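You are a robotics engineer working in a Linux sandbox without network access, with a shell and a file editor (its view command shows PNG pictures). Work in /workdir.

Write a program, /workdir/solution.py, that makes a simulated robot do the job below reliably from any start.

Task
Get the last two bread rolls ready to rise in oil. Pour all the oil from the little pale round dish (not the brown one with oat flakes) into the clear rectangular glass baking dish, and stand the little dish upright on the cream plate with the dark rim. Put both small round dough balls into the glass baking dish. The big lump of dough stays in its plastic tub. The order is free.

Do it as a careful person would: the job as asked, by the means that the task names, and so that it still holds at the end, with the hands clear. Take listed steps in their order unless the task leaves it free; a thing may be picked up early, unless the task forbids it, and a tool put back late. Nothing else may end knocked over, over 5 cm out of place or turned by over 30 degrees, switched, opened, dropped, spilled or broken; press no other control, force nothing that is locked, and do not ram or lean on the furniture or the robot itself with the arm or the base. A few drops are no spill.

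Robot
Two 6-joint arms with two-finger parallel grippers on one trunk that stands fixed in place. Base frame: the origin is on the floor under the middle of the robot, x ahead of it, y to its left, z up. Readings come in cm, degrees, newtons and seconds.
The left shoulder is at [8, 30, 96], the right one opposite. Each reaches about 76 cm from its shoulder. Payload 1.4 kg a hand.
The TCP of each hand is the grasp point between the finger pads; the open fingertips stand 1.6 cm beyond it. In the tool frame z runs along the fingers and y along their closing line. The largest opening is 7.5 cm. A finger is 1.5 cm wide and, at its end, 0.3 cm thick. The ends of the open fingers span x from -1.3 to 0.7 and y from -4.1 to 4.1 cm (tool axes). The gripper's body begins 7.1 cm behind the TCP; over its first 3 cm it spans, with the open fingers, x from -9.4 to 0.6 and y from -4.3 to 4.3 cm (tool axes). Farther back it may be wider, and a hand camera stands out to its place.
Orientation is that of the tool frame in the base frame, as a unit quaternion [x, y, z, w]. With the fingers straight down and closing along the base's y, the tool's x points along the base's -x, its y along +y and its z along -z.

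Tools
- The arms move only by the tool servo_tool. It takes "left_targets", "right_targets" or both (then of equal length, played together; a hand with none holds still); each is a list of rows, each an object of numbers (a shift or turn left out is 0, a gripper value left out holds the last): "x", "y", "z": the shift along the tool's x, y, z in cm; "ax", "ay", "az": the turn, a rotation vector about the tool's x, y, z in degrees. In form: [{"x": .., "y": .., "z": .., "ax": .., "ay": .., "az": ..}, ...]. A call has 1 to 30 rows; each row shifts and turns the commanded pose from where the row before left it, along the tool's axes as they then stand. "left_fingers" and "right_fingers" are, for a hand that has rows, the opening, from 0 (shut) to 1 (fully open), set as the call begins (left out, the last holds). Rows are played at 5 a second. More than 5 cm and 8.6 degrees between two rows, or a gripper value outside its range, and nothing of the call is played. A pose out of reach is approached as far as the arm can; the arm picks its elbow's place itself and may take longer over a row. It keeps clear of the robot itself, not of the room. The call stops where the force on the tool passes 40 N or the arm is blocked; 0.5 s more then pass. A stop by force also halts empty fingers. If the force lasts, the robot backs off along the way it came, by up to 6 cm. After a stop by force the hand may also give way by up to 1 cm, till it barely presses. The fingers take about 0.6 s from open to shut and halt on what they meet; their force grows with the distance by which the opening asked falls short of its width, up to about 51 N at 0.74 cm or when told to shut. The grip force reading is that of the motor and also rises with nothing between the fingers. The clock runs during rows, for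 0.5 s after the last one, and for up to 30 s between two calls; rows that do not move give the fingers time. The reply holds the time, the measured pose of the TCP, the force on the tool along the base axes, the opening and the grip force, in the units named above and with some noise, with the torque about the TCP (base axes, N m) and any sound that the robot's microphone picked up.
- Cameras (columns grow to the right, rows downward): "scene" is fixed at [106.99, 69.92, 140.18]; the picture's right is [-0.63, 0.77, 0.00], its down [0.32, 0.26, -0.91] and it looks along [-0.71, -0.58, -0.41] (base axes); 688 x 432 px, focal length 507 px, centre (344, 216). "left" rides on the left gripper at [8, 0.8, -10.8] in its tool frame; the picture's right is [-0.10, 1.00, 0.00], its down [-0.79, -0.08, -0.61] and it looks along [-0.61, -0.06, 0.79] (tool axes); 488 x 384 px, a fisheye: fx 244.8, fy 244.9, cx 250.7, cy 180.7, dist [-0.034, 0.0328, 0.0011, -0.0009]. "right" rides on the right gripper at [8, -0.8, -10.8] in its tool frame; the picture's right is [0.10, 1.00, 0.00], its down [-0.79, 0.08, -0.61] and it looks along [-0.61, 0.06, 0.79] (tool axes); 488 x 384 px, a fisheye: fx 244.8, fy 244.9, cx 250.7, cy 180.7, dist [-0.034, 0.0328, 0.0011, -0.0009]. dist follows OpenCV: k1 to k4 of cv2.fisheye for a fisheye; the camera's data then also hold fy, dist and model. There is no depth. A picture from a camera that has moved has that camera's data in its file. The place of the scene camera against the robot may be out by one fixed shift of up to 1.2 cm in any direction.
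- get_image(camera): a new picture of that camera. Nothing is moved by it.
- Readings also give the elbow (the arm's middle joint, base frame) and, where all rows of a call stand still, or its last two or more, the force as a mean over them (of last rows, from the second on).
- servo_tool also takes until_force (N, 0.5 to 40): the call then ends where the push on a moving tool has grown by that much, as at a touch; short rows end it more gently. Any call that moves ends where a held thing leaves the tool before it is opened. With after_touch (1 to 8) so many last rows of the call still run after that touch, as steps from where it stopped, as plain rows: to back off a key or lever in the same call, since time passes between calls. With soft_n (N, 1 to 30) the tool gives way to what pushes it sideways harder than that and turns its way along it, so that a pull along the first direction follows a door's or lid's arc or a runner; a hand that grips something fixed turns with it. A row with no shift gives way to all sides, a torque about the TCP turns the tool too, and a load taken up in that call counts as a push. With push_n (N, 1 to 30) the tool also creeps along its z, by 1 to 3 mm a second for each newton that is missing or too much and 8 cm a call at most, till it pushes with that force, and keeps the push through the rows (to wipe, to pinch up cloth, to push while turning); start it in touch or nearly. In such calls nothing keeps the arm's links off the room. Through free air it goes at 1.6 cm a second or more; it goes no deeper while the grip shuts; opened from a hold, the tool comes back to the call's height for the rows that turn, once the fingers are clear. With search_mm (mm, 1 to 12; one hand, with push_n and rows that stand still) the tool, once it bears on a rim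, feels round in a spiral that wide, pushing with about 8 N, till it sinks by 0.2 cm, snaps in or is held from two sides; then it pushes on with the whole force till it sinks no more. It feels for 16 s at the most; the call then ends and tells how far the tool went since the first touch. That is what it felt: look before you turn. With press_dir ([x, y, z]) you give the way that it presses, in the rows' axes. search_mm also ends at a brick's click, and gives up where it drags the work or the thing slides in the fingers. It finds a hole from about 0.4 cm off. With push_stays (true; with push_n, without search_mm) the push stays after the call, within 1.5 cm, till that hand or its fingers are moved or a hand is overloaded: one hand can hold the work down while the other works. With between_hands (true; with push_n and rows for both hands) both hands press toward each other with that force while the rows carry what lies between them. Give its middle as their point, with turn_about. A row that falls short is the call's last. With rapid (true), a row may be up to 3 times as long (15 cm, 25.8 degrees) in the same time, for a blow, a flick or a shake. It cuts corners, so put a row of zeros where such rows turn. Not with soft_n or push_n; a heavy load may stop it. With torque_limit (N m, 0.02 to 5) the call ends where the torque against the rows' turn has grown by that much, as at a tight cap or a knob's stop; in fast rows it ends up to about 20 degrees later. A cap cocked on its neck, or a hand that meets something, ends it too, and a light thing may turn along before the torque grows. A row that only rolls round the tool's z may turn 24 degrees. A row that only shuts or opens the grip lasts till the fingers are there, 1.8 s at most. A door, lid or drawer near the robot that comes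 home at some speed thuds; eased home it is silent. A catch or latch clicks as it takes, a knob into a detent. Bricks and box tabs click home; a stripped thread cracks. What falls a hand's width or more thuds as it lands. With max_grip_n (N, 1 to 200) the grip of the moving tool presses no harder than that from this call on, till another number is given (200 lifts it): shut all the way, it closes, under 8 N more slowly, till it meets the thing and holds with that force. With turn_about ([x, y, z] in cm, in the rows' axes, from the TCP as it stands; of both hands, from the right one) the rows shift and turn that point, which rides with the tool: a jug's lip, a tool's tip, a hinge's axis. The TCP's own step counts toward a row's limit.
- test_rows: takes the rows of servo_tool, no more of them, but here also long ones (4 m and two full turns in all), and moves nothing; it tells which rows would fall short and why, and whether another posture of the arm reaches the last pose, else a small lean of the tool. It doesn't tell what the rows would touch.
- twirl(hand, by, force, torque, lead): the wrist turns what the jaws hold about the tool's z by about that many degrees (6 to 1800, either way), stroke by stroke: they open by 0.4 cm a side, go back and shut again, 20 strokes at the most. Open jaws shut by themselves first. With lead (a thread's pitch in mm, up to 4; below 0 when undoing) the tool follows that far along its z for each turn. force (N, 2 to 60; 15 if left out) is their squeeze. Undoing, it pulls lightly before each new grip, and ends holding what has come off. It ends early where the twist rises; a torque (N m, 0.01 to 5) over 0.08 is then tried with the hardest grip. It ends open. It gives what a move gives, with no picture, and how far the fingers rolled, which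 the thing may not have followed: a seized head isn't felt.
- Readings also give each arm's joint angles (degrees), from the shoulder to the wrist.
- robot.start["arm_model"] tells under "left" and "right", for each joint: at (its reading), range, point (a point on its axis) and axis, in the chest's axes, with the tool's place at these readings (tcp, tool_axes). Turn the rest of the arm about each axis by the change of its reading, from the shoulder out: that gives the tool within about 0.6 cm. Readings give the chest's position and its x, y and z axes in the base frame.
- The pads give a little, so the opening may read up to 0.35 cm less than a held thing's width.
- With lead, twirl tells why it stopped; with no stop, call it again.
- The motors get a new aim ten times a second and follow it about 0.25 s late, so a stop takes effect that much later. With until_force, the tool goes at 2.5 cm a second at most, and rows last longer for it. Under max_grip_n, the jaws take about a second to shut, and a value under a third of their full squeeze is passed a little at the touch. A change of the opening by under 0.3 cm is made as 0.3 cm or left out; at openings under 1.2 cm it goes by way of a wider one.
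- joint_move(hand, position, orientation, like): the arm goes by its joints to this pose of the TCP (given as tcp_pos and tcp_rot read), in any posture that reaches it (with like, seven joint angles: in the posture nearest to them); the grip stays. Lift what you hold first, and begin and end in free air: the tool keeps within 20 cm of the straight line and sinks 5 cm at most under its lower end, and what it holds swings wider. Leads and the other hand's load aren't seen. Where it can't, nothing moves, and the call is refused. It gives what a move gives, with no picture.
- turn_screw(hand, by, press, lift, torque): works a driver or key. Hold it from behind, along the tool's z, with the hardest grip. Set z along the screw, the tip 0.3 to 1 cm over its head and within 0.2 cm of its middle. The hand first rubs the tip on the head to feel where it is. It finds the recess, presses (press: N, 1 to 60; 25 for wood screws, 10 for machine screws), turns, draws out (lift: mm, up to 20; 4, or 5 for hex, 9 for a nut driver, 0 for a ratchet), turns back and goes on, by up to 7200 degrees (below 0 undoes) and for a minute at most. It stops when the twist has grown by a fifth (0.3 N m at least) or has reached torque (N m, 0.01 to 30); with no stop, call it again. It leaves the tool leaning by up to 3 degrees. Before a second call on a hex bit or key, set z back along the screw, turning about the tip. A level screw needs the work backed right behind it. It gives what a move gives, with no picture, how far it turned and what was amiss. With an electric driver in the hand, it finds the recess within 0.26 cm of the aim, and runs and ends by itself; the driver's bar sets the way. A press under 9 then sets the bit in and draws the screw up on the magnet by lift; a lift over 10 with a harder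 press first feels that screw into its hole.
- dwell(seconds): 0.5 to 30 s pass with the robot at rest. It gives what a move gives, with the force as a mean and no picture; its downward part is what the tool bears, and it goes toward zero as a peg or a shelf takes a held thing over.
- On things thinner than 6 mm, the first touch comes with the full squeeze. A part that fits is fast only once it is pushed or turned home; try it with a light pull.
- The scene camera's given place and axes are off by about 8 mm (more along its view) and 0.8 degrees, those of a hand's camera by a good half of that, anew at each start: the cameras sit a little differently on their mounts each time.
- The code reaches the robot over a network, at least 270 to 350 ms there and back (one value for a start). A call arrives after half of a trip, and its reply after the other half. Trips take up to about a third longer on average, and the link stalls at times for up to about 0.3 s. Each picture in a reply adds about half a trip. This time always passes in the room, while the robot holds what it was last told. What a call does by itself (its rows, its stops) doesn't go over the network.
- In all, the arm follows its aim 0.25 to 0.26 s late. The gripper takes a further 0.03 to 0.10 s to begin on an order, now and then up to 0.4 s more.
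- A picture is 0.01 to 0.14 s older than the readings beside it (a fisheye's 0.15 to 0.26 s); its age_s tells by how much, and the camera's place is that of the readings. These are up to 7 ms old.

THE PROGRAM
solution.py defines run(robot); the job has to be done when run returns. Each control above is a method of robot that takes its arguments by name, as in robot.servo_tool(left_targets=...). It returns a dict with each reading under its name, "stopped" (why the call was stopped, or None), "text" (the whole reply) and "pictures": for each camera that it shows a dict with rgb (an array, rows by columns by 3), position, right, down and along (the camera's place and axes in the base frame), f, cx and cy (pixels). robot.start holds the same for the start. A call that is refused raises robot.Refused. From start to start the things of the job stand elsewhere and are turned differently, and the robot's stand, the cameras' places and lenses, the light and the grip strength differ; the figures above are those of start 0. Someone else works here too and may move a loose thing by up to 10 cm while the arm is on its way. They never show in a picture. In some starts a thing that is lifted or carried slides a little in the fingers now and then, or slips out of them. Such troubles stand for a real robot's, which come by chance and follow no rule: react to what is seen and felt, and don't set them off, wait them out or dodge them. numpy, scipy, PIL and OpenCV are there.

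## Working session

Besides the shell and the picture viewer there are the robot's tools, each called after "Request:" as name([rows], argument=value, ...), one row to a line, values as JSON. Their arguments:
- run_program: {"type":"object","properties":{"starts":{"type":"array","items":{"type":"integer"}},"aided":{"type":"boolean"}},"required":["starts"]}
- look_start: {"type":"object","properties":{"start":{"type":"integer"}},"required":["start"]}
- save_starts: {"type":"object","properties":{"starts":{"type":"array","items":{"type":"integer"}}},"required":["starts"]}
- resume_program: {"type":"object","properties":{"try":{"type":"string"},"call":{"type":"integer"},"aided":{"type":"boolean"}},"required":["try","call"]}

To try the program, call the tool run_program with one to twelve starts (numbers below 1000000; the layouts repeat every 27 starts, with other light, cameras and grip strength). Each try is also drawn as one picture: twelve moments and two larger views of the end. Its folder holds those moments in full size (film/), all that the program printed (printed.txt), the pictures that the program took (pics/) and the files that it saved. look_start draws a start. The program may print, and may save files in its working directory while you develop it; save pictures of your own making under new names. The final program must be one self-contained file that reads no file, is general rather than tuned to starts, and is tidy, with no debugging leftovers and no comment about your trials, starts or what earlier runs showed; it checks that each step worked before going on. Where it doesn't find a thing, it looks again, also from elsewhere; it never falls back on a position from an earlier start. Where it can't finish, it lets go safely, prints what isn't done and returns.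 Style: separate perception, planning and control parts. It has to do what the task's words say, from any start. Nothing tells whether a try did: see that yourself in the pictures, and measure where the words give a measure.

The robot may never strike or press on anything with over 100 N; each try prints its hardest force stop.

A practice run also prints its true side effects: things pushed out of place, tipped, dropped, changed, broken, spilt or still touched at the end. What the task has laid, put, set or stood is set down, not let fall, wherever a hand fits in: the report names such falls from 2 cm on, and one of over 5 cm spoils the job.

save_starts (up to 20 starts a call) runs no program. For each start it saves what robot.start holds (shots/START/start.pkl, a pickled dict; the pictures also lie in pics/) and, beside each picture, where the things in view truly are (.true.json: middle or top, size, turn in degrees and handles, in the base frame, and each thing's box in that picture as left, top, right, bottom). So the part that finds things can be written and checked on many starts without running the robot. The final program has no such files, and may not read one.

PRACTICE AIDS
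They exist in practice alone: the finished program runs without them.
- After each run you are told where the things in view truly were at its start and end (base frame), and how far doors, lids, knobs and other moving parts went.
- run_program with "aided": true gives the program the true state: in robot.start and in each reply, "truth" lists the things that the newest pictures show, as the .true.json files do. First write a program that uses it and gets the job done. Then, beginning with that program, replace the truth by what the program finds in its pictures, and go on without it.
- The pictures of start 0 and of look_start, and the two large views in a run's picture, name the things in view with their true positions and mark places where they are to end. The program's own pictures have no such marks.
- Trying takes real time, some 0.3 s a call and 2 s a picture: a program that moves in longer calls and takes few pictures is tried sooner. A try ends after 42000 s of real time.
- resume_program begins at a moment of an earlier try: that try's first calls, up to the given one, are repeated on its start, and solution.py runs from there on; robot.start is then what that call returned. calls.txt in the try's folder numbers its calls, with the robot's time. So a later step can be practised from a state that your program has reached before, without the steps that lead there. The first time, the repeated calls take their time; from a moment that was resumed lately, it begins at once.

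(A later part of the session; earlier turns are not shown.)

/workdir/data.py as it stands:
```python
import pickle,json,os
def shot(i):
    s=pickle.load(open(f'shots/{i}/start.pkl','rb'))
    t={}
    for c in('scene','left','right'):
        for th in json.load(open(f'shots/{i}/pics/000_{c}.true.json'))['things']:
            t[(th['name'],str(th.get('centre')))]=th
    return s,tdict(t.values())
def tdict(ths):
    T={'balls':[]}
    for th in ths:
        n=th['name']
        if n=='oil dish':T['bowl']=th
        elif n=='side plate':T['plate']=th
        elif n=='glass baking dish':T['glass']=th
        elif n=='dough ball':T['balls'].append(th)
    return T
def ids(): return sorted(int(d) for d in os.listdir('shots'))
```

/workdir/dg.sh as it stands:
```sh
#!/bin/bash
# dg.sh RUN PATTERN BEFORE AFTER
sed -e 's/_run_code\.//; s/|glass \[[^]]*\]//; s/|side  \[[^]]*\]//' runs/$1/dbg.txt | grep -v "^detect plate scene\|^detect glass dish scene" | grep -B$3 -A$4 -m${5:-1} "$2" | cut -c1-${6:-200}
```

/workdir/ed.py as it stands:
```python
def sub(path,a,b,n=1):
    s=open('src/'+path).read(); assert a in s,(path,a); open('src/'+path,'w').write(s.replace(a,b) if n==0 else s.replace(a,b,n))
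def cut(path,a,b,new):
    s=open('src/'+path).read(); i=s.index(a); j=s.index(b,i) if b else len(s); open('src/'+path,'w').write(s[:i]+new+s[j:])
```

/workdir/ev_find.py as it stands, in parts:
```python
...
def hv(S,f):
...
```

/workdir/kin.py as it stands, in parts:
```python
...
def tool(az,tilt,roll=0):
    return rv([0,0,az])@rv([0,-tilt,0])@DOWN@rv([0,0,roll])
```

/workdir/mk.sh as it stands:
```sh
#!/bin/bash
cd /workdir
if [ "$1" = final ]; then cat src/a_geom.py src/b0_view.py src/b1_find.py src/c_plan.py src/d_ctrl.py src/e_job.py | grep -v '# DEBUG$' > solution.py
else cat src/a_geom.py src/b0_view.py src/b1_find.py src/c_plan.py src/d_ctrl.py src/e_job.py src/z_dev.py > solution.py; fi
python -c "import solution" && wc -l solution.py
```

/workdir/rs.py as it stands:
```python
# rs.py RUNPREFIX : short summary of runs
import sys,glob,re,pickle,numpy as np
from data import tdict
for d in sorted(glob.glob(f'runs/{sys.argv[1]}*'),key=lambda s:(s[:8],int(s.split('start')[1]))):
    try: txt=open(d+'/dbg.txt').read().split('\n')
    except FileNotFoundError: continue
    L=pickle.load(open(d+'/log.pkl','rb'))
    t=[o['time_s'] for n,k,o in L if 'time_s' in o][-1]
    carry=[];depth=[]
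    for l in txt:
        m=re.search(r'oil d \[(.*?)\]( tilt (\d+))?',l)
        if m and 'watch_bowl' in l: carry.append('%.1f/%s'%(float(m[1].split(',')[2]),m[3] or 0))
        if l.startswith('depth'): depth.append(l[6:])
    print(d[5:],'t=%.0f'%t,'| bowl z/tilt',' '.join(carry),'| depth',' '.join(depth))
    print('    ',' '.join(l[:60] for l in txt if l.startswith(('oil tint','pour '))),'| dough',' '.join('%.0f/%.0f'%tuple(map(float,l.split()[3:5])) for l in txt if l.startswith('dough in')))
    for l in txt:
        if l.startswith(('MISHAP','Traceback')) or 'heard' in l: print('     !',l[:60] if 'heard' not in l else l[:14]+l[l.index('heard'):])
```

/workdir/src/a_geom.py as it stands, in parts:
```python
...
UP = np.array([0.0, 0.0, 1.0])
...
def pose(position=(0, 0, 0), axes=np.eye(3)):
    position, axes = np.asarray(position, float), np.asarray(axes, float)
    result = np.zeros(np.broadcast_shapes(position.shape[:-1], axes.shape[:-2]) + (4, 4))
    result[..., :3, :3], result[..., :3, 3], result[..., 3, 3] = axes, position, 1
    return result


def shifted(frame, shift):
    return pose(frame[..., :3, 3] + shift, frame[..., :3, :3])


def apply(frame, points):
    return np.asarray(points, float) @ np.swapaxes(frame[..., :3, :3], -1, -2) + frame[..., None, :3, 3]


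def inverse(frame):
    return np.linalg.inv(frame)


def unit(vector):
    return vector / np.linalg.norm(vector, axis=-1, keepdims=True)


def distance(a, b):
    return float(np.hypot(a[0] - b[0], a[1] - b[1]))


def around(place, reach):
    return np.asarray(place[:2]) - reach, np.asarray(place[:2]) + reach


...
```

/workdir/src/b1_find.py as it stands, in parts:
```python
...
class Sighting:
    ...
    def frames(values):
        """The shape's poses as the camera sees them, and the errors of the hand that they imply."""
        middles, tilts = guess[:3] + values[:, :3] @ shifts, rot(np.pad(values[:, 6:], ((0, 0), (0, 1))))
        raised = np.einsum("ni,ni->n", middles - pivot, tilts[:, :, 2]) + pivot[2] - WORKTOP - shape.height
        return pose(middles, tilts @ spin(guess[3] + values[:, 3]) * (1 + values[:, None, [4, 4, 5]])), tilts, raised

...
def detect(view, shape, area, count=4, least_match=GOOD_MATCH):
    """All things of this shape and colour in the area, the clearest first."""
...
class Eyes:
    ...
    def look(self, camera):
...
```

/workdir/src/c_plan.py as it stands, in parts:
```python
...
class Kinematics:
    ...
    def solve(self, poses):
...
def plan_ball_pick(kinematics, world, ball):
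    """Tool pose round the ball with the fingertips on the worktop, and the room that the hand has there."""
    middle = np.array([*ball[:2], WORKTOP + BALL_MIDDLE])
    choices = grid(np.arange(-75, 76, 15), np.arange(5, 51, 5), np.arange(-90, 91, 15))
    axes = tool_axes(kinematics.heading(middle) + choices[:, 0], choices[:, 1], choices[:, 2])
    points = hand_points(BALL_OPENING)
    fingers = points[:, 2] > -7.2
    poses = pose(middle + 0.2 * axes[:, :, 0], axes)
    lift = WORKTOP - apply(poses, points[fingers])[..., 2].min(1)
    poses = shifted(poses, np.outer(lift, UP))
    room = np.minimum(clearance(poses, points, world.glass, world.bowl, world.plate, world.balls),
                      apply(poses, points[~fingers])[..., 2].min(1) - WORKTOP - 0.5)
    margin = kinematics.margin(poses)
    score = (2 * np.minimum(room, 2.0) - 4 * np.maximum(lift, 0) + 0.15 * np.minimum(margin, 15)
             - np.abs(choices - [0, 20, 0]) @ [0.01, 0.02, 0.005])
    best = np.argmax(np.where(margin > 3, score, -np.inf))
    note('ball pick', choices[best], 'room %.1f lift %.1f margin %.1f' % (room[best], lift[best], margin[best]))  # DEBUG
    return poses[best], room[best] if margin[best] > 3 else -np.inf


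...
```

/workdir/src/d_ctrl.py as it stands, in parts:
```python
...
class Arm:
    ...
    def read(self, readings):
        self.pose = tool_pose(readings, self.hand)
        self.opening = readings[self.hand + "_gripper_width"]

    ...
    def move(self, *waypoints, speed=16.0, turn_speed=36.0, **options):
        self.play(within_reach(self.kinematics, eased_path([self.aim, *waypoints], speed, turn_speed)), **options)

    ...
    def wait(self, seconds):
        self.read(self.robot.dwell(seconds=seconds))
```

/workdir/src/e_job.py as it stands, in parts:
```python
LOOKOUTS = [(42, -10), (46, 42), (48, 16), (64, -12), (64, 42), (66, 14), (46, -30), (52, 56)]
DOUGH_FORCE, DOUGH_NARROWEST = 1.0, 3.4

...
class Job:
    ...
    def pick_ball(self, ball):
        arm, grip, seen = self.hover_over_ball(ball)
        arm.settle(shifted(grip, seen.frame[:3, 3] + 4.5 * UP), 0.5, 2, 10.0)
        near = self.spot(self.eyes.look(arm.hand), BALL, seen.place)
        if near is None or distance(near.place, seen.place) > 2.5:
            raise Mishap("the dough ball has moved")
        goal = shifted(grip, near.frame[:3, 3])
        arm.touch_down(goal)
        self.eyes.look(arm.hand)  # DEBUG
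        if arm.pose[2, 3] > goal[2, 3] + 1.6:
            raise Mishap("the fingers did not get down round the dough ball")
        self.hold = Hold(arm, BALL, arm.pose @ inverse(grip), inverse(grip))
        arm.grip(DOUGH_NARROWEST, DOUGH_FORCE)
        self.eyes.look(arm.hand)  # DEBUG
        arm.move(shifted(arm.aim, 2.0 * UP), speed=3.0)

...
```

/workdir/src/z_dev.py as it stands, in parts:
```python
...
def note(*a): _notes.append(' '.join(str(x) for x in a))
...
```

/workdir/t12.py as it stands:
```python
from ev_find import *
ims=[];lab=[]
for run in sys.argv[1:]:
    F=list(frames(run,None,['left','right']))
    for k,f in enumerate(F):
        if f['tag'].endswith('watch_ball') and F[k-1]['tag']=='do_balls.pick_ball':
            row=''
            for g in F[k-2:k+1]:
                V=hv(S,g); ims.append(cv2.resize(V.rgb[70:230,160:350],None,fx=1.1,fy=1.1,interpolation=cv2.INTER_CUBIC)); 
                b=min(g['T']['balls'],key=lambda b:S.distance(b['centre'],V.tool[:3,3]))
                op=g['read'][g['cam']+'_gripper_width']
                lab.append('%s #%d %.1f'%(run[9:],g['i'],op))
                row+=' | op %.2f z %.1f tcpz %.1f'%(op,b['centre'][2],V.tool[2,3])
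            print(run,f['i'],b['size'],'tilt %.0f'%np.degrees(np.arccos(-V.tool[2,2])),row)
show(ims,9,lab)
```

View /workdir/v/a.png

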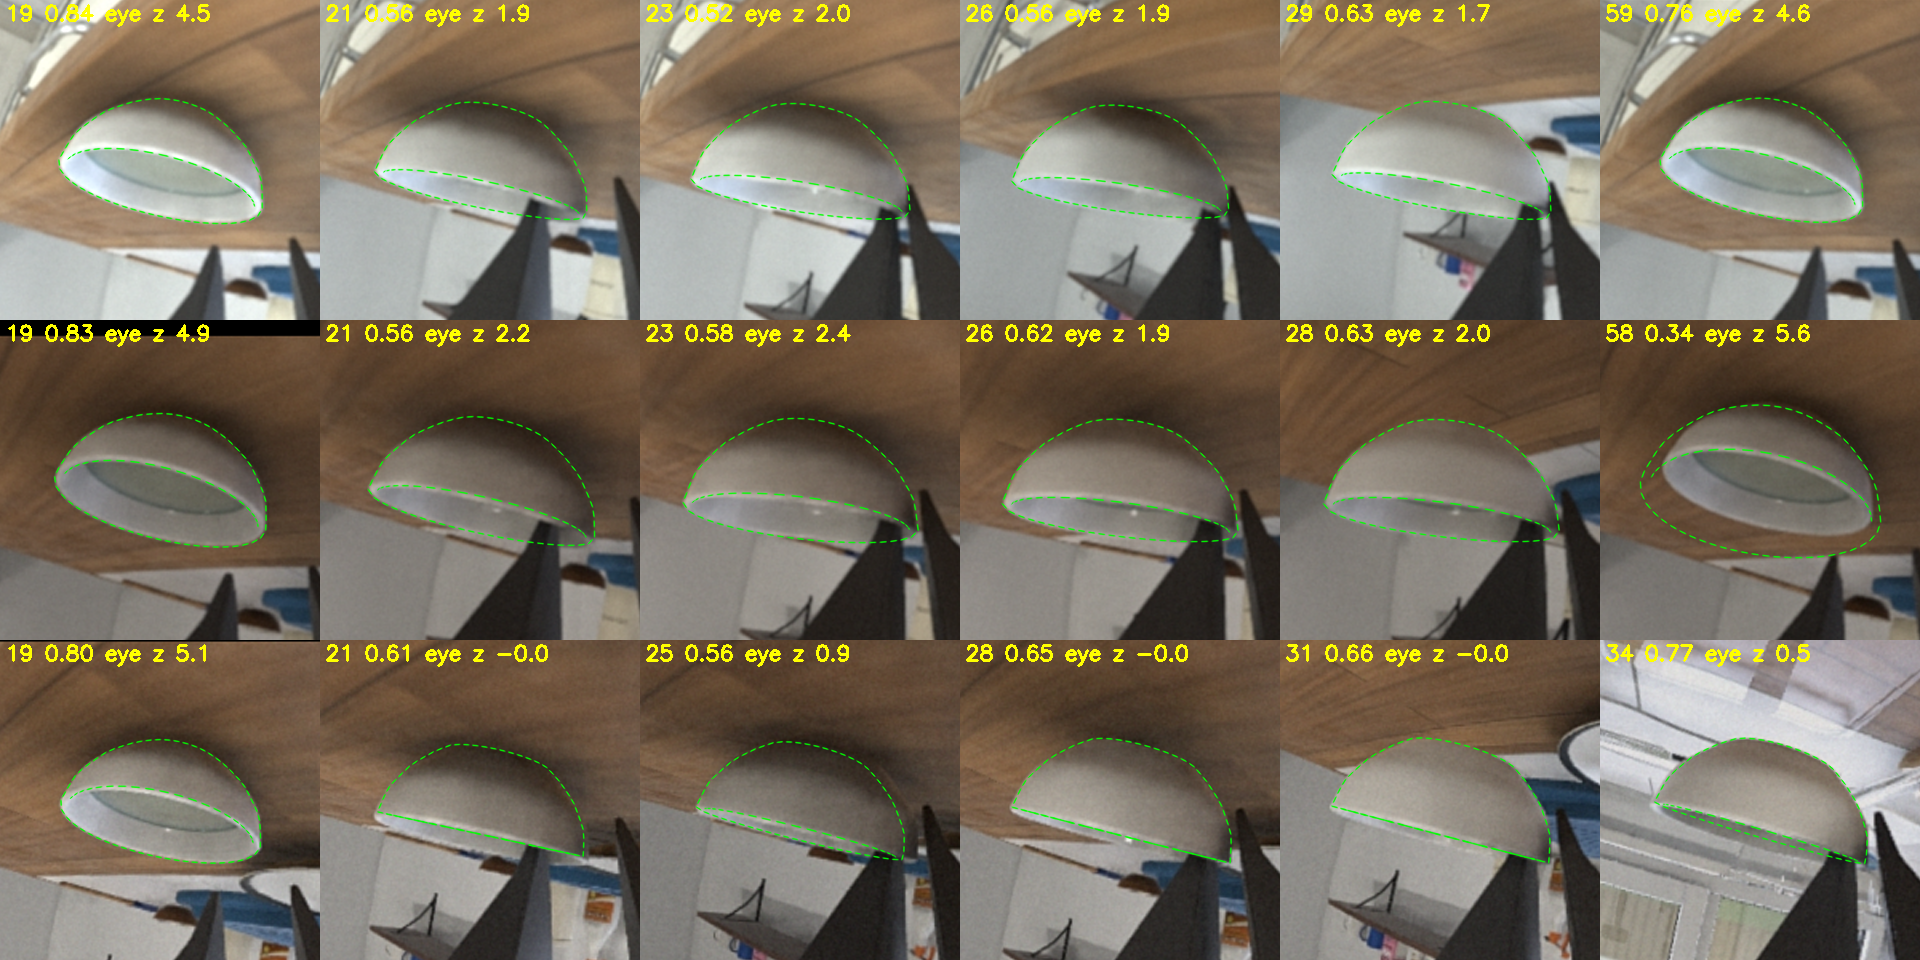

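```bash
cd /workdir && sed -i "s/b\['size'\],//" t12.py && python t12.py 014_start5 014_start3 014_start8 014_start11 014_start17 014_start22
```

```text
014_start5 89 tilt 20  | op 6.80 z 91.5 tcpz 92.1 | op 4.00 z 91.6 tcpz 92.1 | op 3.35 z 91.6 tcpz 92.2
014_start5 121 tilt 44  | op 6.80 z 91.5 tcpz 92.0 | op 4.33 z 91.5 tcpz 92.0 | op 3.55 z 92.3 tcpz 93.4
014_start5 153 tilt 29  | op 6.85 z 91.6 tcpz 92.4 | op 4.78 z 91.6 tcpz 92.4 | op 4.38 z 93.0 tcpz 93.9
014_start3 86 tilt 19  | op 6.85 z 91.5 tcpz 92.6 | op 3.80 z 91.6 tcpz 92.6 | op 3.78 z 93.0 tcpz 94.2
014_start3 131 tilt 19  | op 6.80 z 91.5 tcpz 93.0 | op 4.22 z 91.6 tcpz 92.5 | op 4.22 z 93.4 tcpz 94.6
014_start8 115 tilt 19  | op 6.75 z 91.5 tcpz 91.8 | op 3.70 z 91.6 tcpz 91.8 | op 3.68 z 92.6 tcpz 93.0
014_start8 145 tilt 20  | op 6.78 z 91.5 tcpz 92.0 | op 4.22 z 91.6 tcpz 92.0 | op 4.21 z 93.3 tcpz 93.8
014_start11 125 tilt 19  | op 6.79 z 91.5 tcpz 91.7 | op 3.74 z 91.6 tcpz 91.8 | op 3.74 z 92.7 tcpz 93.1
014_start11 158 tilt 30  | op 6.79 z 91.5 tcpz 92.0 | op 4.44 z 91.5 tcpz 92.1 | op 4.05 z 93.0 tcpz 93.8
014_start17 79 tilt 45  | op 6.79 z 91.5 tcpz 92.2 | op 4.03 z 91.6 tcpz 92.2 | op 3.62 z 93.4 tcpz 94.2
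014_start17 112 tilt 50  | op 6.79 z 91.5 tcpz 92.5 | op 4.32 z 91.6 tcpz 92.4 | op 3.96 z 93.5 tcpz 94.4
014_start22 92 tilt 44  | op 6.79 z 91.5 tcpz 92.0 | op 4.23 z 91.6 tcpz 92.2 | op 3.85 z 92.8 tcpz 93.6
014_start22 122 tilt 20  | op 6.79 z 91.5 tcpz 91.8 | op 4.03 z 91.5 tcpz 91.9 | op 3.64 z 93.2 tcpz 93.5
```

View /workdir/v/a.png

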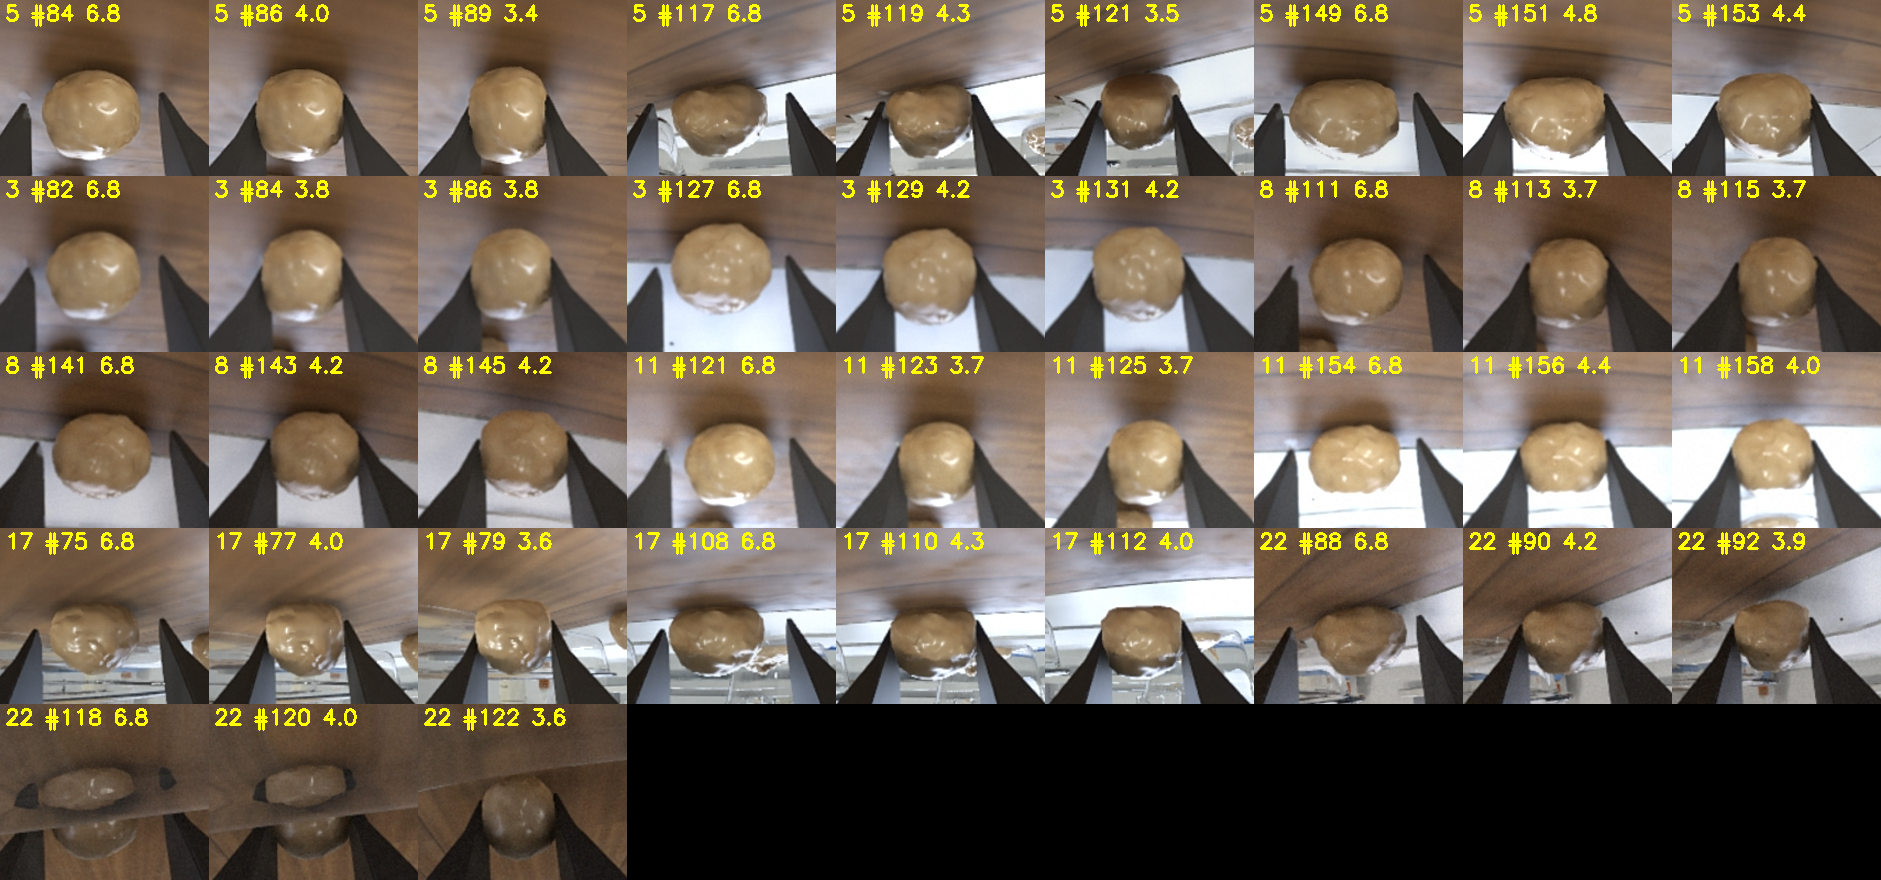

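```bash
cd /workdir && cat > t13.py <<'E'
from ev_find import *
def tri(views,pts):
    A=np.zeros((3,3));b=np.zeros(3)
    for V,p in zip(views,pts):
        o=V.frame[:3,3]; d=S.unit(p-o); M=np.eye(3)-np.outer(d,d); A+=M; b+=M@o
    return np.linalg.solve(A,b)
for run in sys.argv[1:]:
    F=list(frames(run,None,['left','right']))
    for k,f in enumerate(F):
        if f['tag'].endswith('watch_ball') and F[k-1]['tag']=='do_balls.pick_ball':
            G=[F[k-4],F[k-3],F[k-2]]; Vs=[hv(S,g) for g in G]
            b=min(G[2]['T']['balls'],key=lambda b:S.distance(b['centre'],Vs[2].tool[:3,3]))
            ss=[S.detect(V,S.BALL,S.around(b['centre'],4),3,0.37) for V in Vs]
            if not all(ss): print(run,f['i'],'missing',[len(s) for s in ss]); continue
            ss=[s[0] for s in ss]; pts=[s.frame[:3,3] for s in ss]; T=S.inverse(Vs[2].tool)
            def size(p): return [4.9*np.linalg.norm(s.frame[:3,0])*np.linalg.norm(p-V.frame[:3,3])/np.linalg.norm(q-V.frame[:3,3]) for V,s,q in zip(Vs,ss,pts)]
            p3=tri(Vs,pts); p2=tri(Vs[:2],pts[:2])
            print(run[4:],f['i'],'x%.0f tilt %.0f'%(b['centre'][0],np.degrees(np.arccos(-Vs[2].tool[2,2]))),np.round([s.match for s in ss],2),*[S.apply(T,[p])[0].round(1) for p in pts],'tri2',S.apply(T,[p2])[0].round(1),'tri3',S.apply(T,[p3])[0].round(1),'size',np.round(size(p3),1))
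E
python t13.py 014_start5 014_start3 014_start8 > /tmp/a.txt & python t13.py  014_start11 014_start17 014_start22 >/tmp/b.txt; wait; cat /tmp/a.txt /tmp/b.txt
```

```text
start5 89 x48 tilt 20 [0.81 0.8  0.77] [0.  0.4 0.5] [0.1 0.1 0.3] [0.3 0.  0.3] tri2 [0.2 0.3 0. ] tri3 [-0.   0.1  0.6] size [4.8 4.8 4.8]
start5 121 x61 tilt 44 [0.75 0.66 0.52] [-0.4  0.   0.2] [-0.2  0.1  0.3] [-0.3 -0.   1.7] tri2 [-0.6 -0.   1.4] tri3 [-0.7 -0.1  2.2] size [5.4 5.4 5.3]
start5 153 x59 tilt 30 [0.71 0.66 0.52] [-0.4  0.1  0.1] [-0.3 -0.1 -0. ] [ 0.4  0.  -0.2] tri2 [-0.5 -0.   0.6] tri3 [-0.8 -0.1  1.4] size [5.8 5.8 5.8]
start3 86 x43 tilt 20 [0.77 0.75 0.73] [-0.4 -0.4  1. ] [-0.1 -0.   0.7] [ 0.3 -0.   0.4] tri2 [-0.7 -0.3  2.3] tri3 [-0.6 -0.2  1.8] size [5.  5.2 5.3]
start3 131 x56 tilt 20 [0.67 0.71 0.75] [-1.9 -0.4  0. ] [-0.4  0.   0.2] [0.7 0.1 0.3] tri2 [  5.6   0.2 -16. ] tri3 [-3.2 -0.3  5.6] size [6.9 6.9 7.4]
start8 115 x43 tilt 20 [0.83 0.8  0.71] [-0.   0.3  0.4] [-0.   0.   0.3] [-0.  -0.2  0.3] tri2 [0.1 0.1 0.1] tri3 [-0.   0.   0.3] size [4.7 4.6 4.6]
start8 145 x56 tilt 21 [0.78 0.8  0.79] [ 0.1  0.4 -0.1] [ 0.1 -0.  -0. ] [-0.  -0.2  0.4] tri2 [ 0.5  0.3 -1.4] tri3 [-0.2  0.   0.6] size [5.  5.  4.9]
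start11 125 x48 tilt 20 [0.86 0.81 0.74] [-0.  -0.   0.2] [ 0.  -0.   0.1] [0.  0.1 0.3] tri2 [-0.  -0.   0.2] tri3 [-0.1 -0.   0.4] size [4.7 4.7 4.7]
start11 158 x61 tilt 30 [0.66 0.64 0.63] [-0.2 -0.3  0.4] [-0.1 -0.2  0.4] [ 0.1 -0.   0.5] tri2 [-0.2 -0.2  0.6] tri3 [-0.3 -0.2  1. ] size [5.1 5.1 5.2]
start17 79 x58 tilt 45 [0.68 0.65 0.53] [0.4 0.3 0.6] [0.2 0.  0.7] [ 1.1 -0.1 -0.2] tri2 [0.4 0.2 0.1] tri3 [0.3 0.  0.7] size [4.7 4.7 5.4]
start17 112 x71 tilt 51 [0.58 0.57 0.59] [0.2 0.1 0.1] [ 0.4 -0.   0.5] [ 0.9 -0.3 -0. ] tri2 [ 0.  -0.   1.5] tri3 [ 0.1 -0.2  1.1] size [5.2 5.2 5.2]
start22 92 x61 tilt 45 [0.78 0.58 0.51] [-0.3  0.1  0.3] [-0.1  0.2  0.3] [-0.3  0.3  1.2] tri2 [-0.5  0.2  1.3] tri3 [-0.5  0.2  1.5] size [5.2 5.2 5.2]
start22 122 x48 tilt 20 [0.78 0.8  0.39] [-0.1 -0.3  0.2] [ 0.  -0.4  0.1] [ 0.8 -0.4 -0.4] tri2 [-0.3 -0.4  0.8] tri3 [-0.4 -0.5  1.2] size [4.9 5.  5.5]
```

```bash
cd /workdir && python - <<'E'
from ed import *
sub('c_plan.py','poses = pose(middle + 0.2 * axes[:, :, 0], axes)','poses = pose(middle + 0.2 * axes[:, :, 0] + [0.7, 0.7, 0] * axes[:, :, 2], axes)')
sub('d_ctrl.py','''        self.read(self.robot.dwell(seconds=seconds))''','''        self.read(self.robot.dwell(seconds=seconds))
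        note('  wait open %.2f' % self.opening)  # DEBUG

    def let_grip_settle(self):
        """Waits till the fingers no longer sink into what they hold."""
        for _ in range(4):
            opening = self.opening
            self.wait(1.0)
            if opening - self.opening < 0.1:
                break''')
sub('e_job.py','DOUGH_FORCE, DOUGH_NARROWEST = 1.0, 3.4','DOUGH_FORCE, DOUGH_NARROWEST = 1.0, 3.0')
sub('e_job.py','''        self.eyes.look(arm.hand)  # DEBUG
        arm.move(shifted(arm.aim, 2.0 * UP), speed=3.0)''','''        arm.let_grip_settle()
        self.eyes.look(arm.hand)  # DEBUG
        arm.move(shifted(arm.aim, 2.0 * UP), speed=3.0)
        arm.let_grip_settle()''')
E
./mk.sh
```

```text
1325 solution.py
```

Request:
run_program(starts=[44,45,5,31,37,25], aided=true)

```text
start 44: the program ran to its end; ended at 251 s after 137 calls; force stops 0; side effects: none; picture: runs/015_start44/film.png
truly, at the start (base frame, cm): oil dish middle [53.9, -15.5, 91.5], turned 51.0 degrees; glass baking dish middle [63.8, 17.9, 92.7], turned 172.0 degrees; side plate middle [72.0, -10.0, 90.9], turned -90.0 degrees; dough ball middle [70.9, 36.1, 91.5]; glass dish top [63.8, 17.9, 90.5], turned 172.0 degrees; dough ball middle [58.0, 35.9, 91.5]; right bench cupboard drawer middle [70.0, -35.0, 77.9], slid to 0.0 (shut 0.0, open 47.5); middle bench cupboard drawer middle [70.0, 25.0, 77.9], slid to 0.0 (shut 0.0, open 47.5)
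truly, at the end (base frame, cm): oil dish middle [71.5, -10.6, 91.9], turned 59.0 degrees; glass baking dish middle [63.8, 17.9, 92.7], turned 172.0 degrees; side plate middle [72.0, -10.0, 90.9], turned -90.0 degrees; dough ball middle [72.5, 19.8, 92.2]; glass dish top [63.8, 17.9, 90.5], turned 172.0 degrees; dough ball middle [55.7, 15.3, 92.2]
truly, parts that move: right bench cupboard drawer slides from 0 (shut) to 475 (open) mm: 0 at the start, 0 to 0 on the way, 0 at the end; middle bench cupboard drawer slides from 0 (shut) to 475 (open) mm: 0 at the start, 0 to 0 on the way, 0 at the end; kitchen scale tare button slides from 0 (shut) to 2 (open) mm: -0 at the start, -0 to -0 on the way, -0 at the end
stopped in row 19 (left hand): the held thing left the tool; the commanded pose is now the measured one; looking again
stopped in row 7 (left hand): the held thing left the tool; the commanded pose is now the measured one; looking again
the dough ball has slipped out; looking again

start 45: the program ran to its end; ended at 240 s after 130 calls; force stops 0; side effects: none; picture: runs/015_start45/film.png
truly, at the start (base frame, cm): oil dish middle [50.0, -6.6, 91.5], turned 112.0 degrees; glass baking dish middle [62.1, 13.1, 92.7], turned -178.0 degrees; side plate middle [72.0, -10.0, 90.9], turned -90.0 degrees; dough ball middle [70.9, 36.1, 91.5]; glass dish top [62.1, 13.1, 90.5], turned -178.0 degrees; dough ball middle [58.0, 35.9, 91.5]; middle bench cupboard drawer middle [70.0, 25.0, 77.9], slid to 0.0 (shut 0.0, open 47.5); right bench cupboard drawer middle [70.0, -35.0, 77.9], slid to 0.0 (shut 0.0, open 47.5)
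truly, at the end (base frame, cm): oil dish middle [72.2, -10.2, 91.9], turned 98.0 degrees; glass baking dish middle [61.9, 13.4, 92.7], turned -179.0 degrees; side plate middle [72.0, -10.0, 90.9], turned -90.0 degrees; dough ball middle [65.0, 13.4, 92.1]; glass dish top [61.9, 13.4, 90.5], turned -179.0 degrees; dough ball middle [54.5, 12.8, 92.1]
truly, parts that move: middle bench cupboard drawer slides from 0 (shut) to 475 (open) mm: 0 at the start, 0 to 0 on the way, 0 at the end; right bench cupboard drawer slides from 0 (shut) to 475 (open) mm: 0 at the start, 0 to 0 on the way, 0 at the end; kitchen scale tare button slides from 0 (shut) to 2 (open) mm: -0 at the start, -0 to -0 on the way, -0 at the end

start 5: the program ran to its end; ended at 248 s after 130 calls; force stops 0; side effects: none; picture: runs/015_start5/film.png
truly, at the start (base frame, cm): oil dish middle [46.4, -0.9, 91.5], turned 14.0 degrees; glass baking dish middle [51.8, 26.5, 92.7], turned -166.0 degrees; side plate middle [62.0, 0.0, 90.9], turned -90.0 degrees; dough ball middle [60.9, 46.1, 91.5]; glass dish top [51.8, 26.5, 90.5], turned -166.0 degrees; dough ball middle [48.0, 45.9, 91.5]; right bench cupboard drawer middle [60.0, -25.0, 77.9], slid to 0.0 (shut 0.0, open 47.5)
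truly, at the end (base frame, cm): oil dish middle [61.6, 0.0, 91.9], turned 6.0 degrees; glass baking dish middle [51.8, 26.5, 92.7], turned -166.0 degrees; side plate middle [62.0, 0.0, 90.9], turned -90.0 degrees; dough ball middle [47.2, 24.4, 92.1]; glass dish top [51.8, 26.5, 90.5], turned -166.0 degrees; dough ball middle [57.2, 27.4, 92.1]
truly, parts that move: right bench cupboard drawer slides from 0 (shut) to 475 (open) mm: 0 at the start, 0 to 0 on the way, 0 at the end; middle bench cupboard drawer slides from 0 (shut) to 475 (open) mm: 0 at the start, 0 to 0 on the way, 0 at the end; kitchen scale tare button slides from 0 (shut) to 2 (open) mm: -0 at the start, -0 to -0 on the way, -0 at the end

start 31: the program ran to its end; ended at 226 s after 129 calls; force stops 0; side effects: none; picture: runs/015_start31/film.png
truly, at the start (base frame, cm): oil dish middle [39.4, -14.9, 91.5], turned -123.0 degrees; glass baking dish middle [52.6, 15.8, 92.7], turned 2.0 degrees; side plate middle [62.0, -10.0, 90.9], turned -90.0 degrees; dough ball middle [60.9, 36.1, 91.5]; glass dish top [52.6, 15.8, 90.5], turned 2.0 degrees; dough ball middle [48.0, 35.9, 91.5]; right bench cupboard drawer middle [60.0, -35.0, 77.9], slid to 0.0 (shut 0.0, open 47.5); middle bench cupboard drawer middle [60.0, 25.0, 77.9], slid to 0.0 (shut 0.0, open 47.5)
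truly, at the end (base frame, cm): oil dish middle [61.4, -10.3, 91.9], turned -137.0 degrees; glass baking dish middle [52.6, 15.8, 92.7], turned 2.0 degrees; side plate middle [62.0, -10.0, 90.9], turned -90.0 degrees; dough ball middle [58.6, 16.2, 92.1]; glass dish top [52.6, 15.8, 90.5], turned 2.0 degrees; dough ball middle [48.4, 15.6, 92.1]
truly, parts that move: right bench cupboard drawer slides from 0 (shut) to 475 (open) mm: 0 at the start, 0 to 0 on the way, 0 at the end; middle bench cupboard drawer slides from 0 (shut) to 475 (open) mm: 0 at the start, 0 to 0 on the way, 0 at the end; kitchen scale tare button slides from 0 (shut) to 2 (open) mm: -0 at the start, -0 to -0 on the way, -0 at the end

start 37: the program ran to its end; ended at 228 s after 123 calls; force stops 0; side effects: none; picture: runs/015_start37/film.png
truly, at the start (base frame, cm): oil dish middle [51.1, -11.3, 91.5], turned 92.0 degrees; glass baking dish middle [56.4, 12.4, 92.7], turned 173.0 degrees; side plate middle [67.0, -15.0, 90.9], turned -90.0 degrees; dough ball middle [65.9, 31.1, 91.5]; glass dish top [56.4, 12.4, 90.5], turned 173.0 degrees; dough ball middle [53.0, 30.9, 91.5]; right bench cupboard drawer middle [65.0, -40.0, 77.9], slid to 0.0 (shut 0.0, open 47.5); middle bench cupboard drawer middle [65.0, 20.0, 77.9], slid to 0.0 (shut 0.0, open 47.5)
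truly, at the end (base frame, cm): oil dish middle [66.9, -15.2, 91.9], turned 75.0 degrees; glass baking dish middle [56.4, 12.4, 92.7], turned 173.0 degrees; side plate middle [67.0, -15.0, 90.9], turned -90.0 degrees; dough ball middle [59.6, 11.9, 92.1]; glass dish top [56.4, 12.4, 90.5], turned 173.0 degrees; dough ball middle [49.3, 13.2, 92.0]
truly, parts that move: right bench cupboard drawer slides from 0 (shut) to 475 (open) mm: 0 at the start, 0 to 0 on the way, 0 at the end; middle bench cupboard drawer slides from 0 (shut) to 475 (open) mm: 0 at the start, 0 to 0 on the way, 0 at the end; kitchen scale tare button slides from 0 (shut) to 2 (open) mm: -0 at the start, -0 to -0 on the way, -0 at the end

start 25: the program ran to its end; ended at 248 s after 132 calls; force stops 0; side effects: none; picture: runs/015_start25/film.png
truly, at the start (base frame, cm): oil dish middle [45.1, 0.7, 91.5], turned 170.0 degrees; glass baking dish middle [56.0, 20.0, 92.7], turned 0.0 degrees; side plate middle [62.0, -5.0, 90.9], turned -90.0 degrees; dough ball middle [60.9, 41.1, 91.5]; glass dish top [56.0, 20.0, 90.5], turned 0.0 degrees; dough ball middle [48.0, 40.9, 91.5]; right bench cupboard drawer middle [60.0, -30.0, 77.9], slid to 0.0 (shut 0.0, open 47.5); middle bench cupboard drawer middle [60.0, 30.0, 77.9], slid to 0.0 (shut 0.0, open 47.5)
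truly, at the end (base frame, cm): oil dish middle [61.9, -4.8, 91.9], turned 174.0 degrees; glass baking dish middle [56.0, 20.0, 92.7], turned 0.0 degrees; side plate middle [62.0, -5.0, 90.9], turned -90.0 degrees; dough ball middle [58.3, 20.9, 92.1]; glass dish top [56.0, 20.0, 90.5], turned 0.0 degrees; dough ball middle [48.9, 20.1, 92.1]
truly, parts that move: right bench cupboard drawer slides from 0 (shut) to 475 (open) mm: 0 at the start, 0 to 0 on the way, 0 at the end; middle bench cupboard drawer slides from 0 (shut) to 475 (open) mm: 0 at the start, 0 to 0 on the way, 0 at the end; kitchen scale tare button slides from 0 (shut) to 2 (open) mm: -0 at the start, -0 to -0 on the way, -0 at the end
```

```bash
cd /workdir; python rs.py 015; grep -h "^ratings" runs/015*/dbg.txt; ./dg.sh 015_start44 "slipped out" 60 12 1 200 | grep -v "^detect\|PIC.*scene"
```

```text
015_start5 t=248 | bowl z/tilt 91.5/1 92.5/4 99.7/3 99.1/3 103.9/115 98.9/4 | depth 1.84 1.78 1.82 1.85 1.82 1.84 1.80
     pour [ 56.85  27.18  36.81  -3.19 -95.  ] 8.803293141988656 oil tint 0.5227613 | dough 22/77 25/80 25/78 22/75 22/77 22/77
015_start25 t=248 | bowl z/tilt 91.5/0 92.8/1 99.6/1 98.8/2 101.6/112 98.9/2 | depth 1.71 1.66 1.63 1.65 1.64 1.65 1.36 1.36
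     pour [ 50.72  19.96 -22.66  17.34  65.  ] 9.546409320494753 oil tint 0.6111891 | dough 21/76 21/78 22/77 25/78 24/80 24/78
015_start31 t=226 | bowl z/tilt 91.6/1 93.2/4 99.7/4 98.9/2 98.8/3 97.8/4 102.9/111 97.9/4 | depth 1.70 1.71 1.56 1.45 1.62 1.55 1.60 1.31 1.32
     pour [ 47.64  16.13  32.92  32.92 110.  ] 9.359798653876759 pour [ 49.65  16.19  31.61  31.61 110.  ] 9.577981164611415 pour [ 47.65  16.12  17.91  47.91 110.  ] 9.172981488840758 oil tint 0.11070669 | dough 24/78 22/78 23/78 25/77 25/78 24/77
015_start37 t=228 | bowl z/tilt 91.5/1 93.2/3 99.7/5 99.1/3 103.9/111 99.5/3 | depth 1.59 1.67 1.68 1.59 1.68 1.64 1.68
     pour [ 53.54  12.7   26.91  26.91 110.  ] 9.716322777629099 oil tint 1.1442373 | dough 18/75 17/75 18/76 21/75 20/77 19/75
015_start44 t=251 | bowl z/tilt 91.7/5 93.0/4 99.5/5 98.4/4 98.7/6 103.1/110 97.3/5 | depth 1.74 1.71 1.69 1.55 1.58 1.56 1.60 1.57
     pour [  54.37   14.94   72.88   42.88 -110.  ] 5.98697955763 pour [  56.56   16.65   72.67   42.67 -110.  ] 7.98795275731 oil tint 0.7523511 | dough 19/78 21/81 20/81 20/81 17/80 19/78 19/80 0/-164
     ! MISHAP stopped in row 19 (left hand): the held thing left th
     ! MISHAP stopped in row 7 (left hand): the held thing left the
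     ! MISHAP the dough ball has slipped out
015_start45 t=240 | bowl z/tilt 91.6/3 93.6/2 99.7/3 98.8/1 99.0/2 106.9/110 97.7/2 | depth 1.83 1.79 1.81 1.82 1.80 1.80 1.82 1.73 1.74
     pour [ 57.06  13.02  -4.87  25.13 125.  ] 8.992465563895783 pour [ 57.1   12.96  -4.93  25.07 125.  ] 8.98660936693546 oil tint 0.8907758 | dough 29/73 23/74 24/73 25/72 26/74 23/73
ratings {'l-1/45': 15.1, 'l-1/52': 13.3, 'l+1/45': 14.1, 'l+1/52': 12.6, 'r-1/45': 12.8, 'r-1/52': 13.4, 'r+1/45': 12.7, 'r+1/52': 13.3}
ratings {'l-1/45': 12.7, 'l-1/52': 13.3, 'l+1/45': 14.3, 'l+1/52': 13.4, 'r-1/45': 15.2, 'r-1/52': 13.4, 'r+1/45': 15.1, 'r+1/52': 13.3}
ratings {'l-1/45': 5.2, 'l-1/52': 3.5, 'l+1/45': 5.3, 'l+1/52': 3.5, 'r-1/45': 15.2, 'r-1/52': 13.4, 'r+1/45': 15.1, 'r+1/52': 13.3}
ratings {'l-1/45': -inf, 'l-1/52': 3.5, 'l+1/45': -inf, 'l+1/52': 3.5, 'r-1/45': 8.6, 'r-1/52': 10.7, 'r+1/45': 8.8, 'r+1/52': 10.9}
ratings {'l-1/45': 5.2, 'l-1/52': 3.5, 'l+1/45': 4.1, 'l+1/52': 3.4, 'r-1/45': 12.2, 'r-1/52': 13.4, 'r+1/45': 12.1, 'r+1/52': 13.3}
ratings {'l-1/45': 15.1, 'l-1/52': 13.3, 'l+1/45': 15.2, 'l+1/52': 13.4, 'r-1/45': 12.7, 'r-1/52': 13.3, 'r+1/45': 12.9, 'r+1/52': 13.2}
  wait open 2.86
PIC #91 left recover.watch_ball dough [55.8, 16.0, 98.9]|dough [70.9, 36.1, 91.5]|oil d [71.5, -10.6, 91.9]
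dough in fingers 20.760174 80.59151
PIC #92 left do_balls.lay_ball_in_glass.watch_ball dough [55.8, 16.0, 98.9]|dough [70.9, 36.1, 91.5]|oil d [71.5, -10.6, 91.9]
dough in fingers 20.032528 81.35892
ball place [56.   15.71 92.25] room 3.0 lift 0.0 margin 22.2 tipped 0
  left t=173.7 aim [ 56.05  15.59 101.31] lag [ 0.15  0.31 -0.76] [0.2 0.8 0.6] open 2.86 F [11.9, -2.6, 3.0] 
PIC #95 left do_balls.lay_ball_in_glass.watch_ball dough [55.8, 15.6, 98.6]|dough [70.9, 36.1, 91.5]|oil d [71.5, -10.6, 91.9]
dough in fingers 19.8767 80.74466
  left t=177.8 aim [55.9  15.28 94.37] lag [0.03 0.2  0.01] [-0.2 -0.1  0.7] open 2.86 F [3.8, -0.8, 1.0] 
  left t=179.0 aim [56.01 15.39 93.6 ] lag [0.05 0.11 0.42] [-0.5 -0.7  0.5] open 2.86 F [-8.0, 1.7, -2.9] 
PIC #98 left do_balls.lay_ball_in_glass.watch_ball dough [55.6, 15.2, 92.3]|dough [70.9, 36.1, 91.5]|oil d [71.5, -10.6, 91.9]
dough in fingers 17.22758 79.59786
  left t=181.0 aim [56.01 15.39 93.6 ] lag [0.05 0.11 0.41] [-0.5 -0.7  0.4] open 5.95 F [-5.2, 1.3, -0.8] 
  left t=183.4 aim [ 56.01  15.39 100.6 ] lag [ 0.19  0.04 -0.33] [0.  0.2 0.2] open 5.95 F [-1.1, 0.3, -0.6] 
PIC #101 left do_balls.lay_ball_in_glass dough [55.7, 15.3, 92.2]|dough [70.9, 36.1, 91.5]|oil d [71.5, -10.6, 91.9]
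  left t=190.6 aim [ 53.84  33.84 109.  ] lag [ 0.23 -0.23 -0.5 ] [-0.5  0.5 -0.1] open 7.46 F [9.3, -0.1, 5.3] 
PIC #106 left do_balls.search.look_down_on dough [55.7, 15.3, 92.2]|dough [70.9, 36.1, 91.5]|oil d [71.5, -10.6, 91.9]
ball pick [-15.  50.   0.] room 0.5 lift -0.3 margin 6.2
  left t=195.8 aim [71.85 35.93 99.83] lag [-0.   -0.21  0.62] [-0.1 -0.5  0.3] open 6.76 F [-10.2, -2.3, -1.8] 
PIC #109 left do_balls.pick_ball.hover_over_ball dough [55.7, 15.3, 92.2]|dough [70.9, 36.1, 91.5]|oil d [71.5, -10.6, 91.9]
  left t=199.8 aim [70.9  36.86 95.78] lag [ 0.14 -0.23  0.28] [-0.3 -0.5  0.1] open 6.76 F [-8.9, -1.8, -0.8] 
  left t=201.3 aim [70.76 36.89 96.11] lag [ 0.2  -0.22  0.64] [-0.4 -1.  -0.2] open 6.76 F [-6.8, -1.2, -0.6] 
PIC #113 left do_balls.pick_ball dough [55.7, 15.3, 92.2]|dough [70.9, 36.1, 91.5]|oil d [71.5, -10.6, 91.9]
  left t=204.4 aim [69.57 37.1  92.7 ] lag [ 0.24 -0.28 -0.47] [-0.3  0.1 -0.2] open 6.76 F [0.9, -1.1, -0.1] 
  left t=205.8 aim [69.52 37.16 92.1 ] lag [ 0.25 -0.31  0.1 ] [-0.2 -0.2 -0.2] open 6.76 F [7.4, -0.4, 2.7] 
  left t=207.3 aim [69.51 37.19 91.5 ] lag [ 0.24 -0.35  0.64] [-0.1 -0.9 -0.3] open 6.76 F [-1.2, -1.7, 2.2] 
  left t=208.8 aim [69.53 37.23 90.9 ] lag [ 0.24 -0.4   1.2 ] [-0.1 -1.6 -0.4] open 6.76 F [-4.0, -0.8, 1.6] 
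  left t=210.4 aim [69.53 37.23 92.1 ] lag [ 0.16 -0.37  0.68] [-0.1 -1.3 -0.2] open 6.76 F [-12.8, -2.1, -2.4] 
PIC #119 left do_balls.pick_ball dough [55.7, 15.3, 92.2]|dough [70.9, 36.1, 91.5]|oil d [71.5, -10.6, 91.9]
  left t=214.0 aim [69.53 37.23 92.1 ] lag [ 0.15 -0.42  0.5 ] [-0.4 -0.6 -0.3] open 4.29 F [-7.6, -1.6, 0.2] 
  wait open 4.29
PIC #122 left do_balls.pick_ball dough [55.7, 15.3, 92.2]|dough [71.0, 36.4, 91.6]|oil d [71.5, -10.6, 91.9]
  left t=218.6 aim [69.53 37.23 94.1 ] lag [-0.04 -0.4   0.06] [-0.5 -0.2 -0.2] open 3.90 F [-7.4, -2.1, -1.7] 
  wait open 3.90
PIC #125 left do_balls.lay_ball_in_glass.watch_ball dough [55.7, 15.3, 92.2]|dough [70.8, 36.4, 92.9]|oil d [71.5, -10.6, 91.9]
dough in fingers 18.624533 78.41096
ball place [69.24 19.85 92.25] room 1.7 lift 0.0 margin 29.6 tipped 0
  left t=225.9 aim [ 69.64  19.78 101.28] lag [-0.01  0.16  0.33] [ 0.  -0.3 -0.2] open 3.90 F [-1.0, -1.5, -0.8] 
PIC #128 left do_balls.lay_ball_in_glass.watch_ball dough [55.7, 15.3, 92.2]|dough [71.0, 19.9, 100.2]|oil d [71.5, -10.6, 91.9]
dough in fingers 19.053312 80.25066
  left t=229.6 aim [69.65 19.63 93.24] lag [0.1  0.36 3.1 ] [-0.2 -0.9  0. ] open 2.91 F [1.7, -0.5, -1.4] stopped in row 7 (left hand): the held thing left the tool; the commanded pose is now the mea
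MISHAP stopped in row 7 (left hand): the held thing left the tool; the commanded pose is now the measured one
  wait open 2.91
PIC #131 left recover.watch_ball dough [55.7, 15.3, 92.2]|dough [72.5, 19.8, 92.2]|oil d [71.5, -10.6, 91.9]
dough in fingers 0.22836235 -164.36401
MISHAP the dough ball has slipped out
  left t=238.1 aim [ 28.  46. 112.] lag [0.22 0.12 0.05] [-0.2 -0.3  0.1] open 2.91 F [1.3, -1.4, -1.1] 
  left t=244.8 aim [ 52.92  19.95 112.  ] lag [-0.14  0.33  0.4 ] [ 0.1 -0.3 -0.1] open 7.49 F [-5.7, 2.1, -5.0] 
PIC #136 left do_balls.count_balls.look_down_on dough [55.7, 15.3, 92.2]|dough [72.5, 19.8, 92.2]|oil d [71.5, -10.6, 91.9]
  left t=250.8 aim [ 28.  46. 112.] lag [0.18 0.18 0.16] [ 0.1 -0.4  0. ] open 7.49 F [1.5, 0.5, 3.0] 
cpu 26
```

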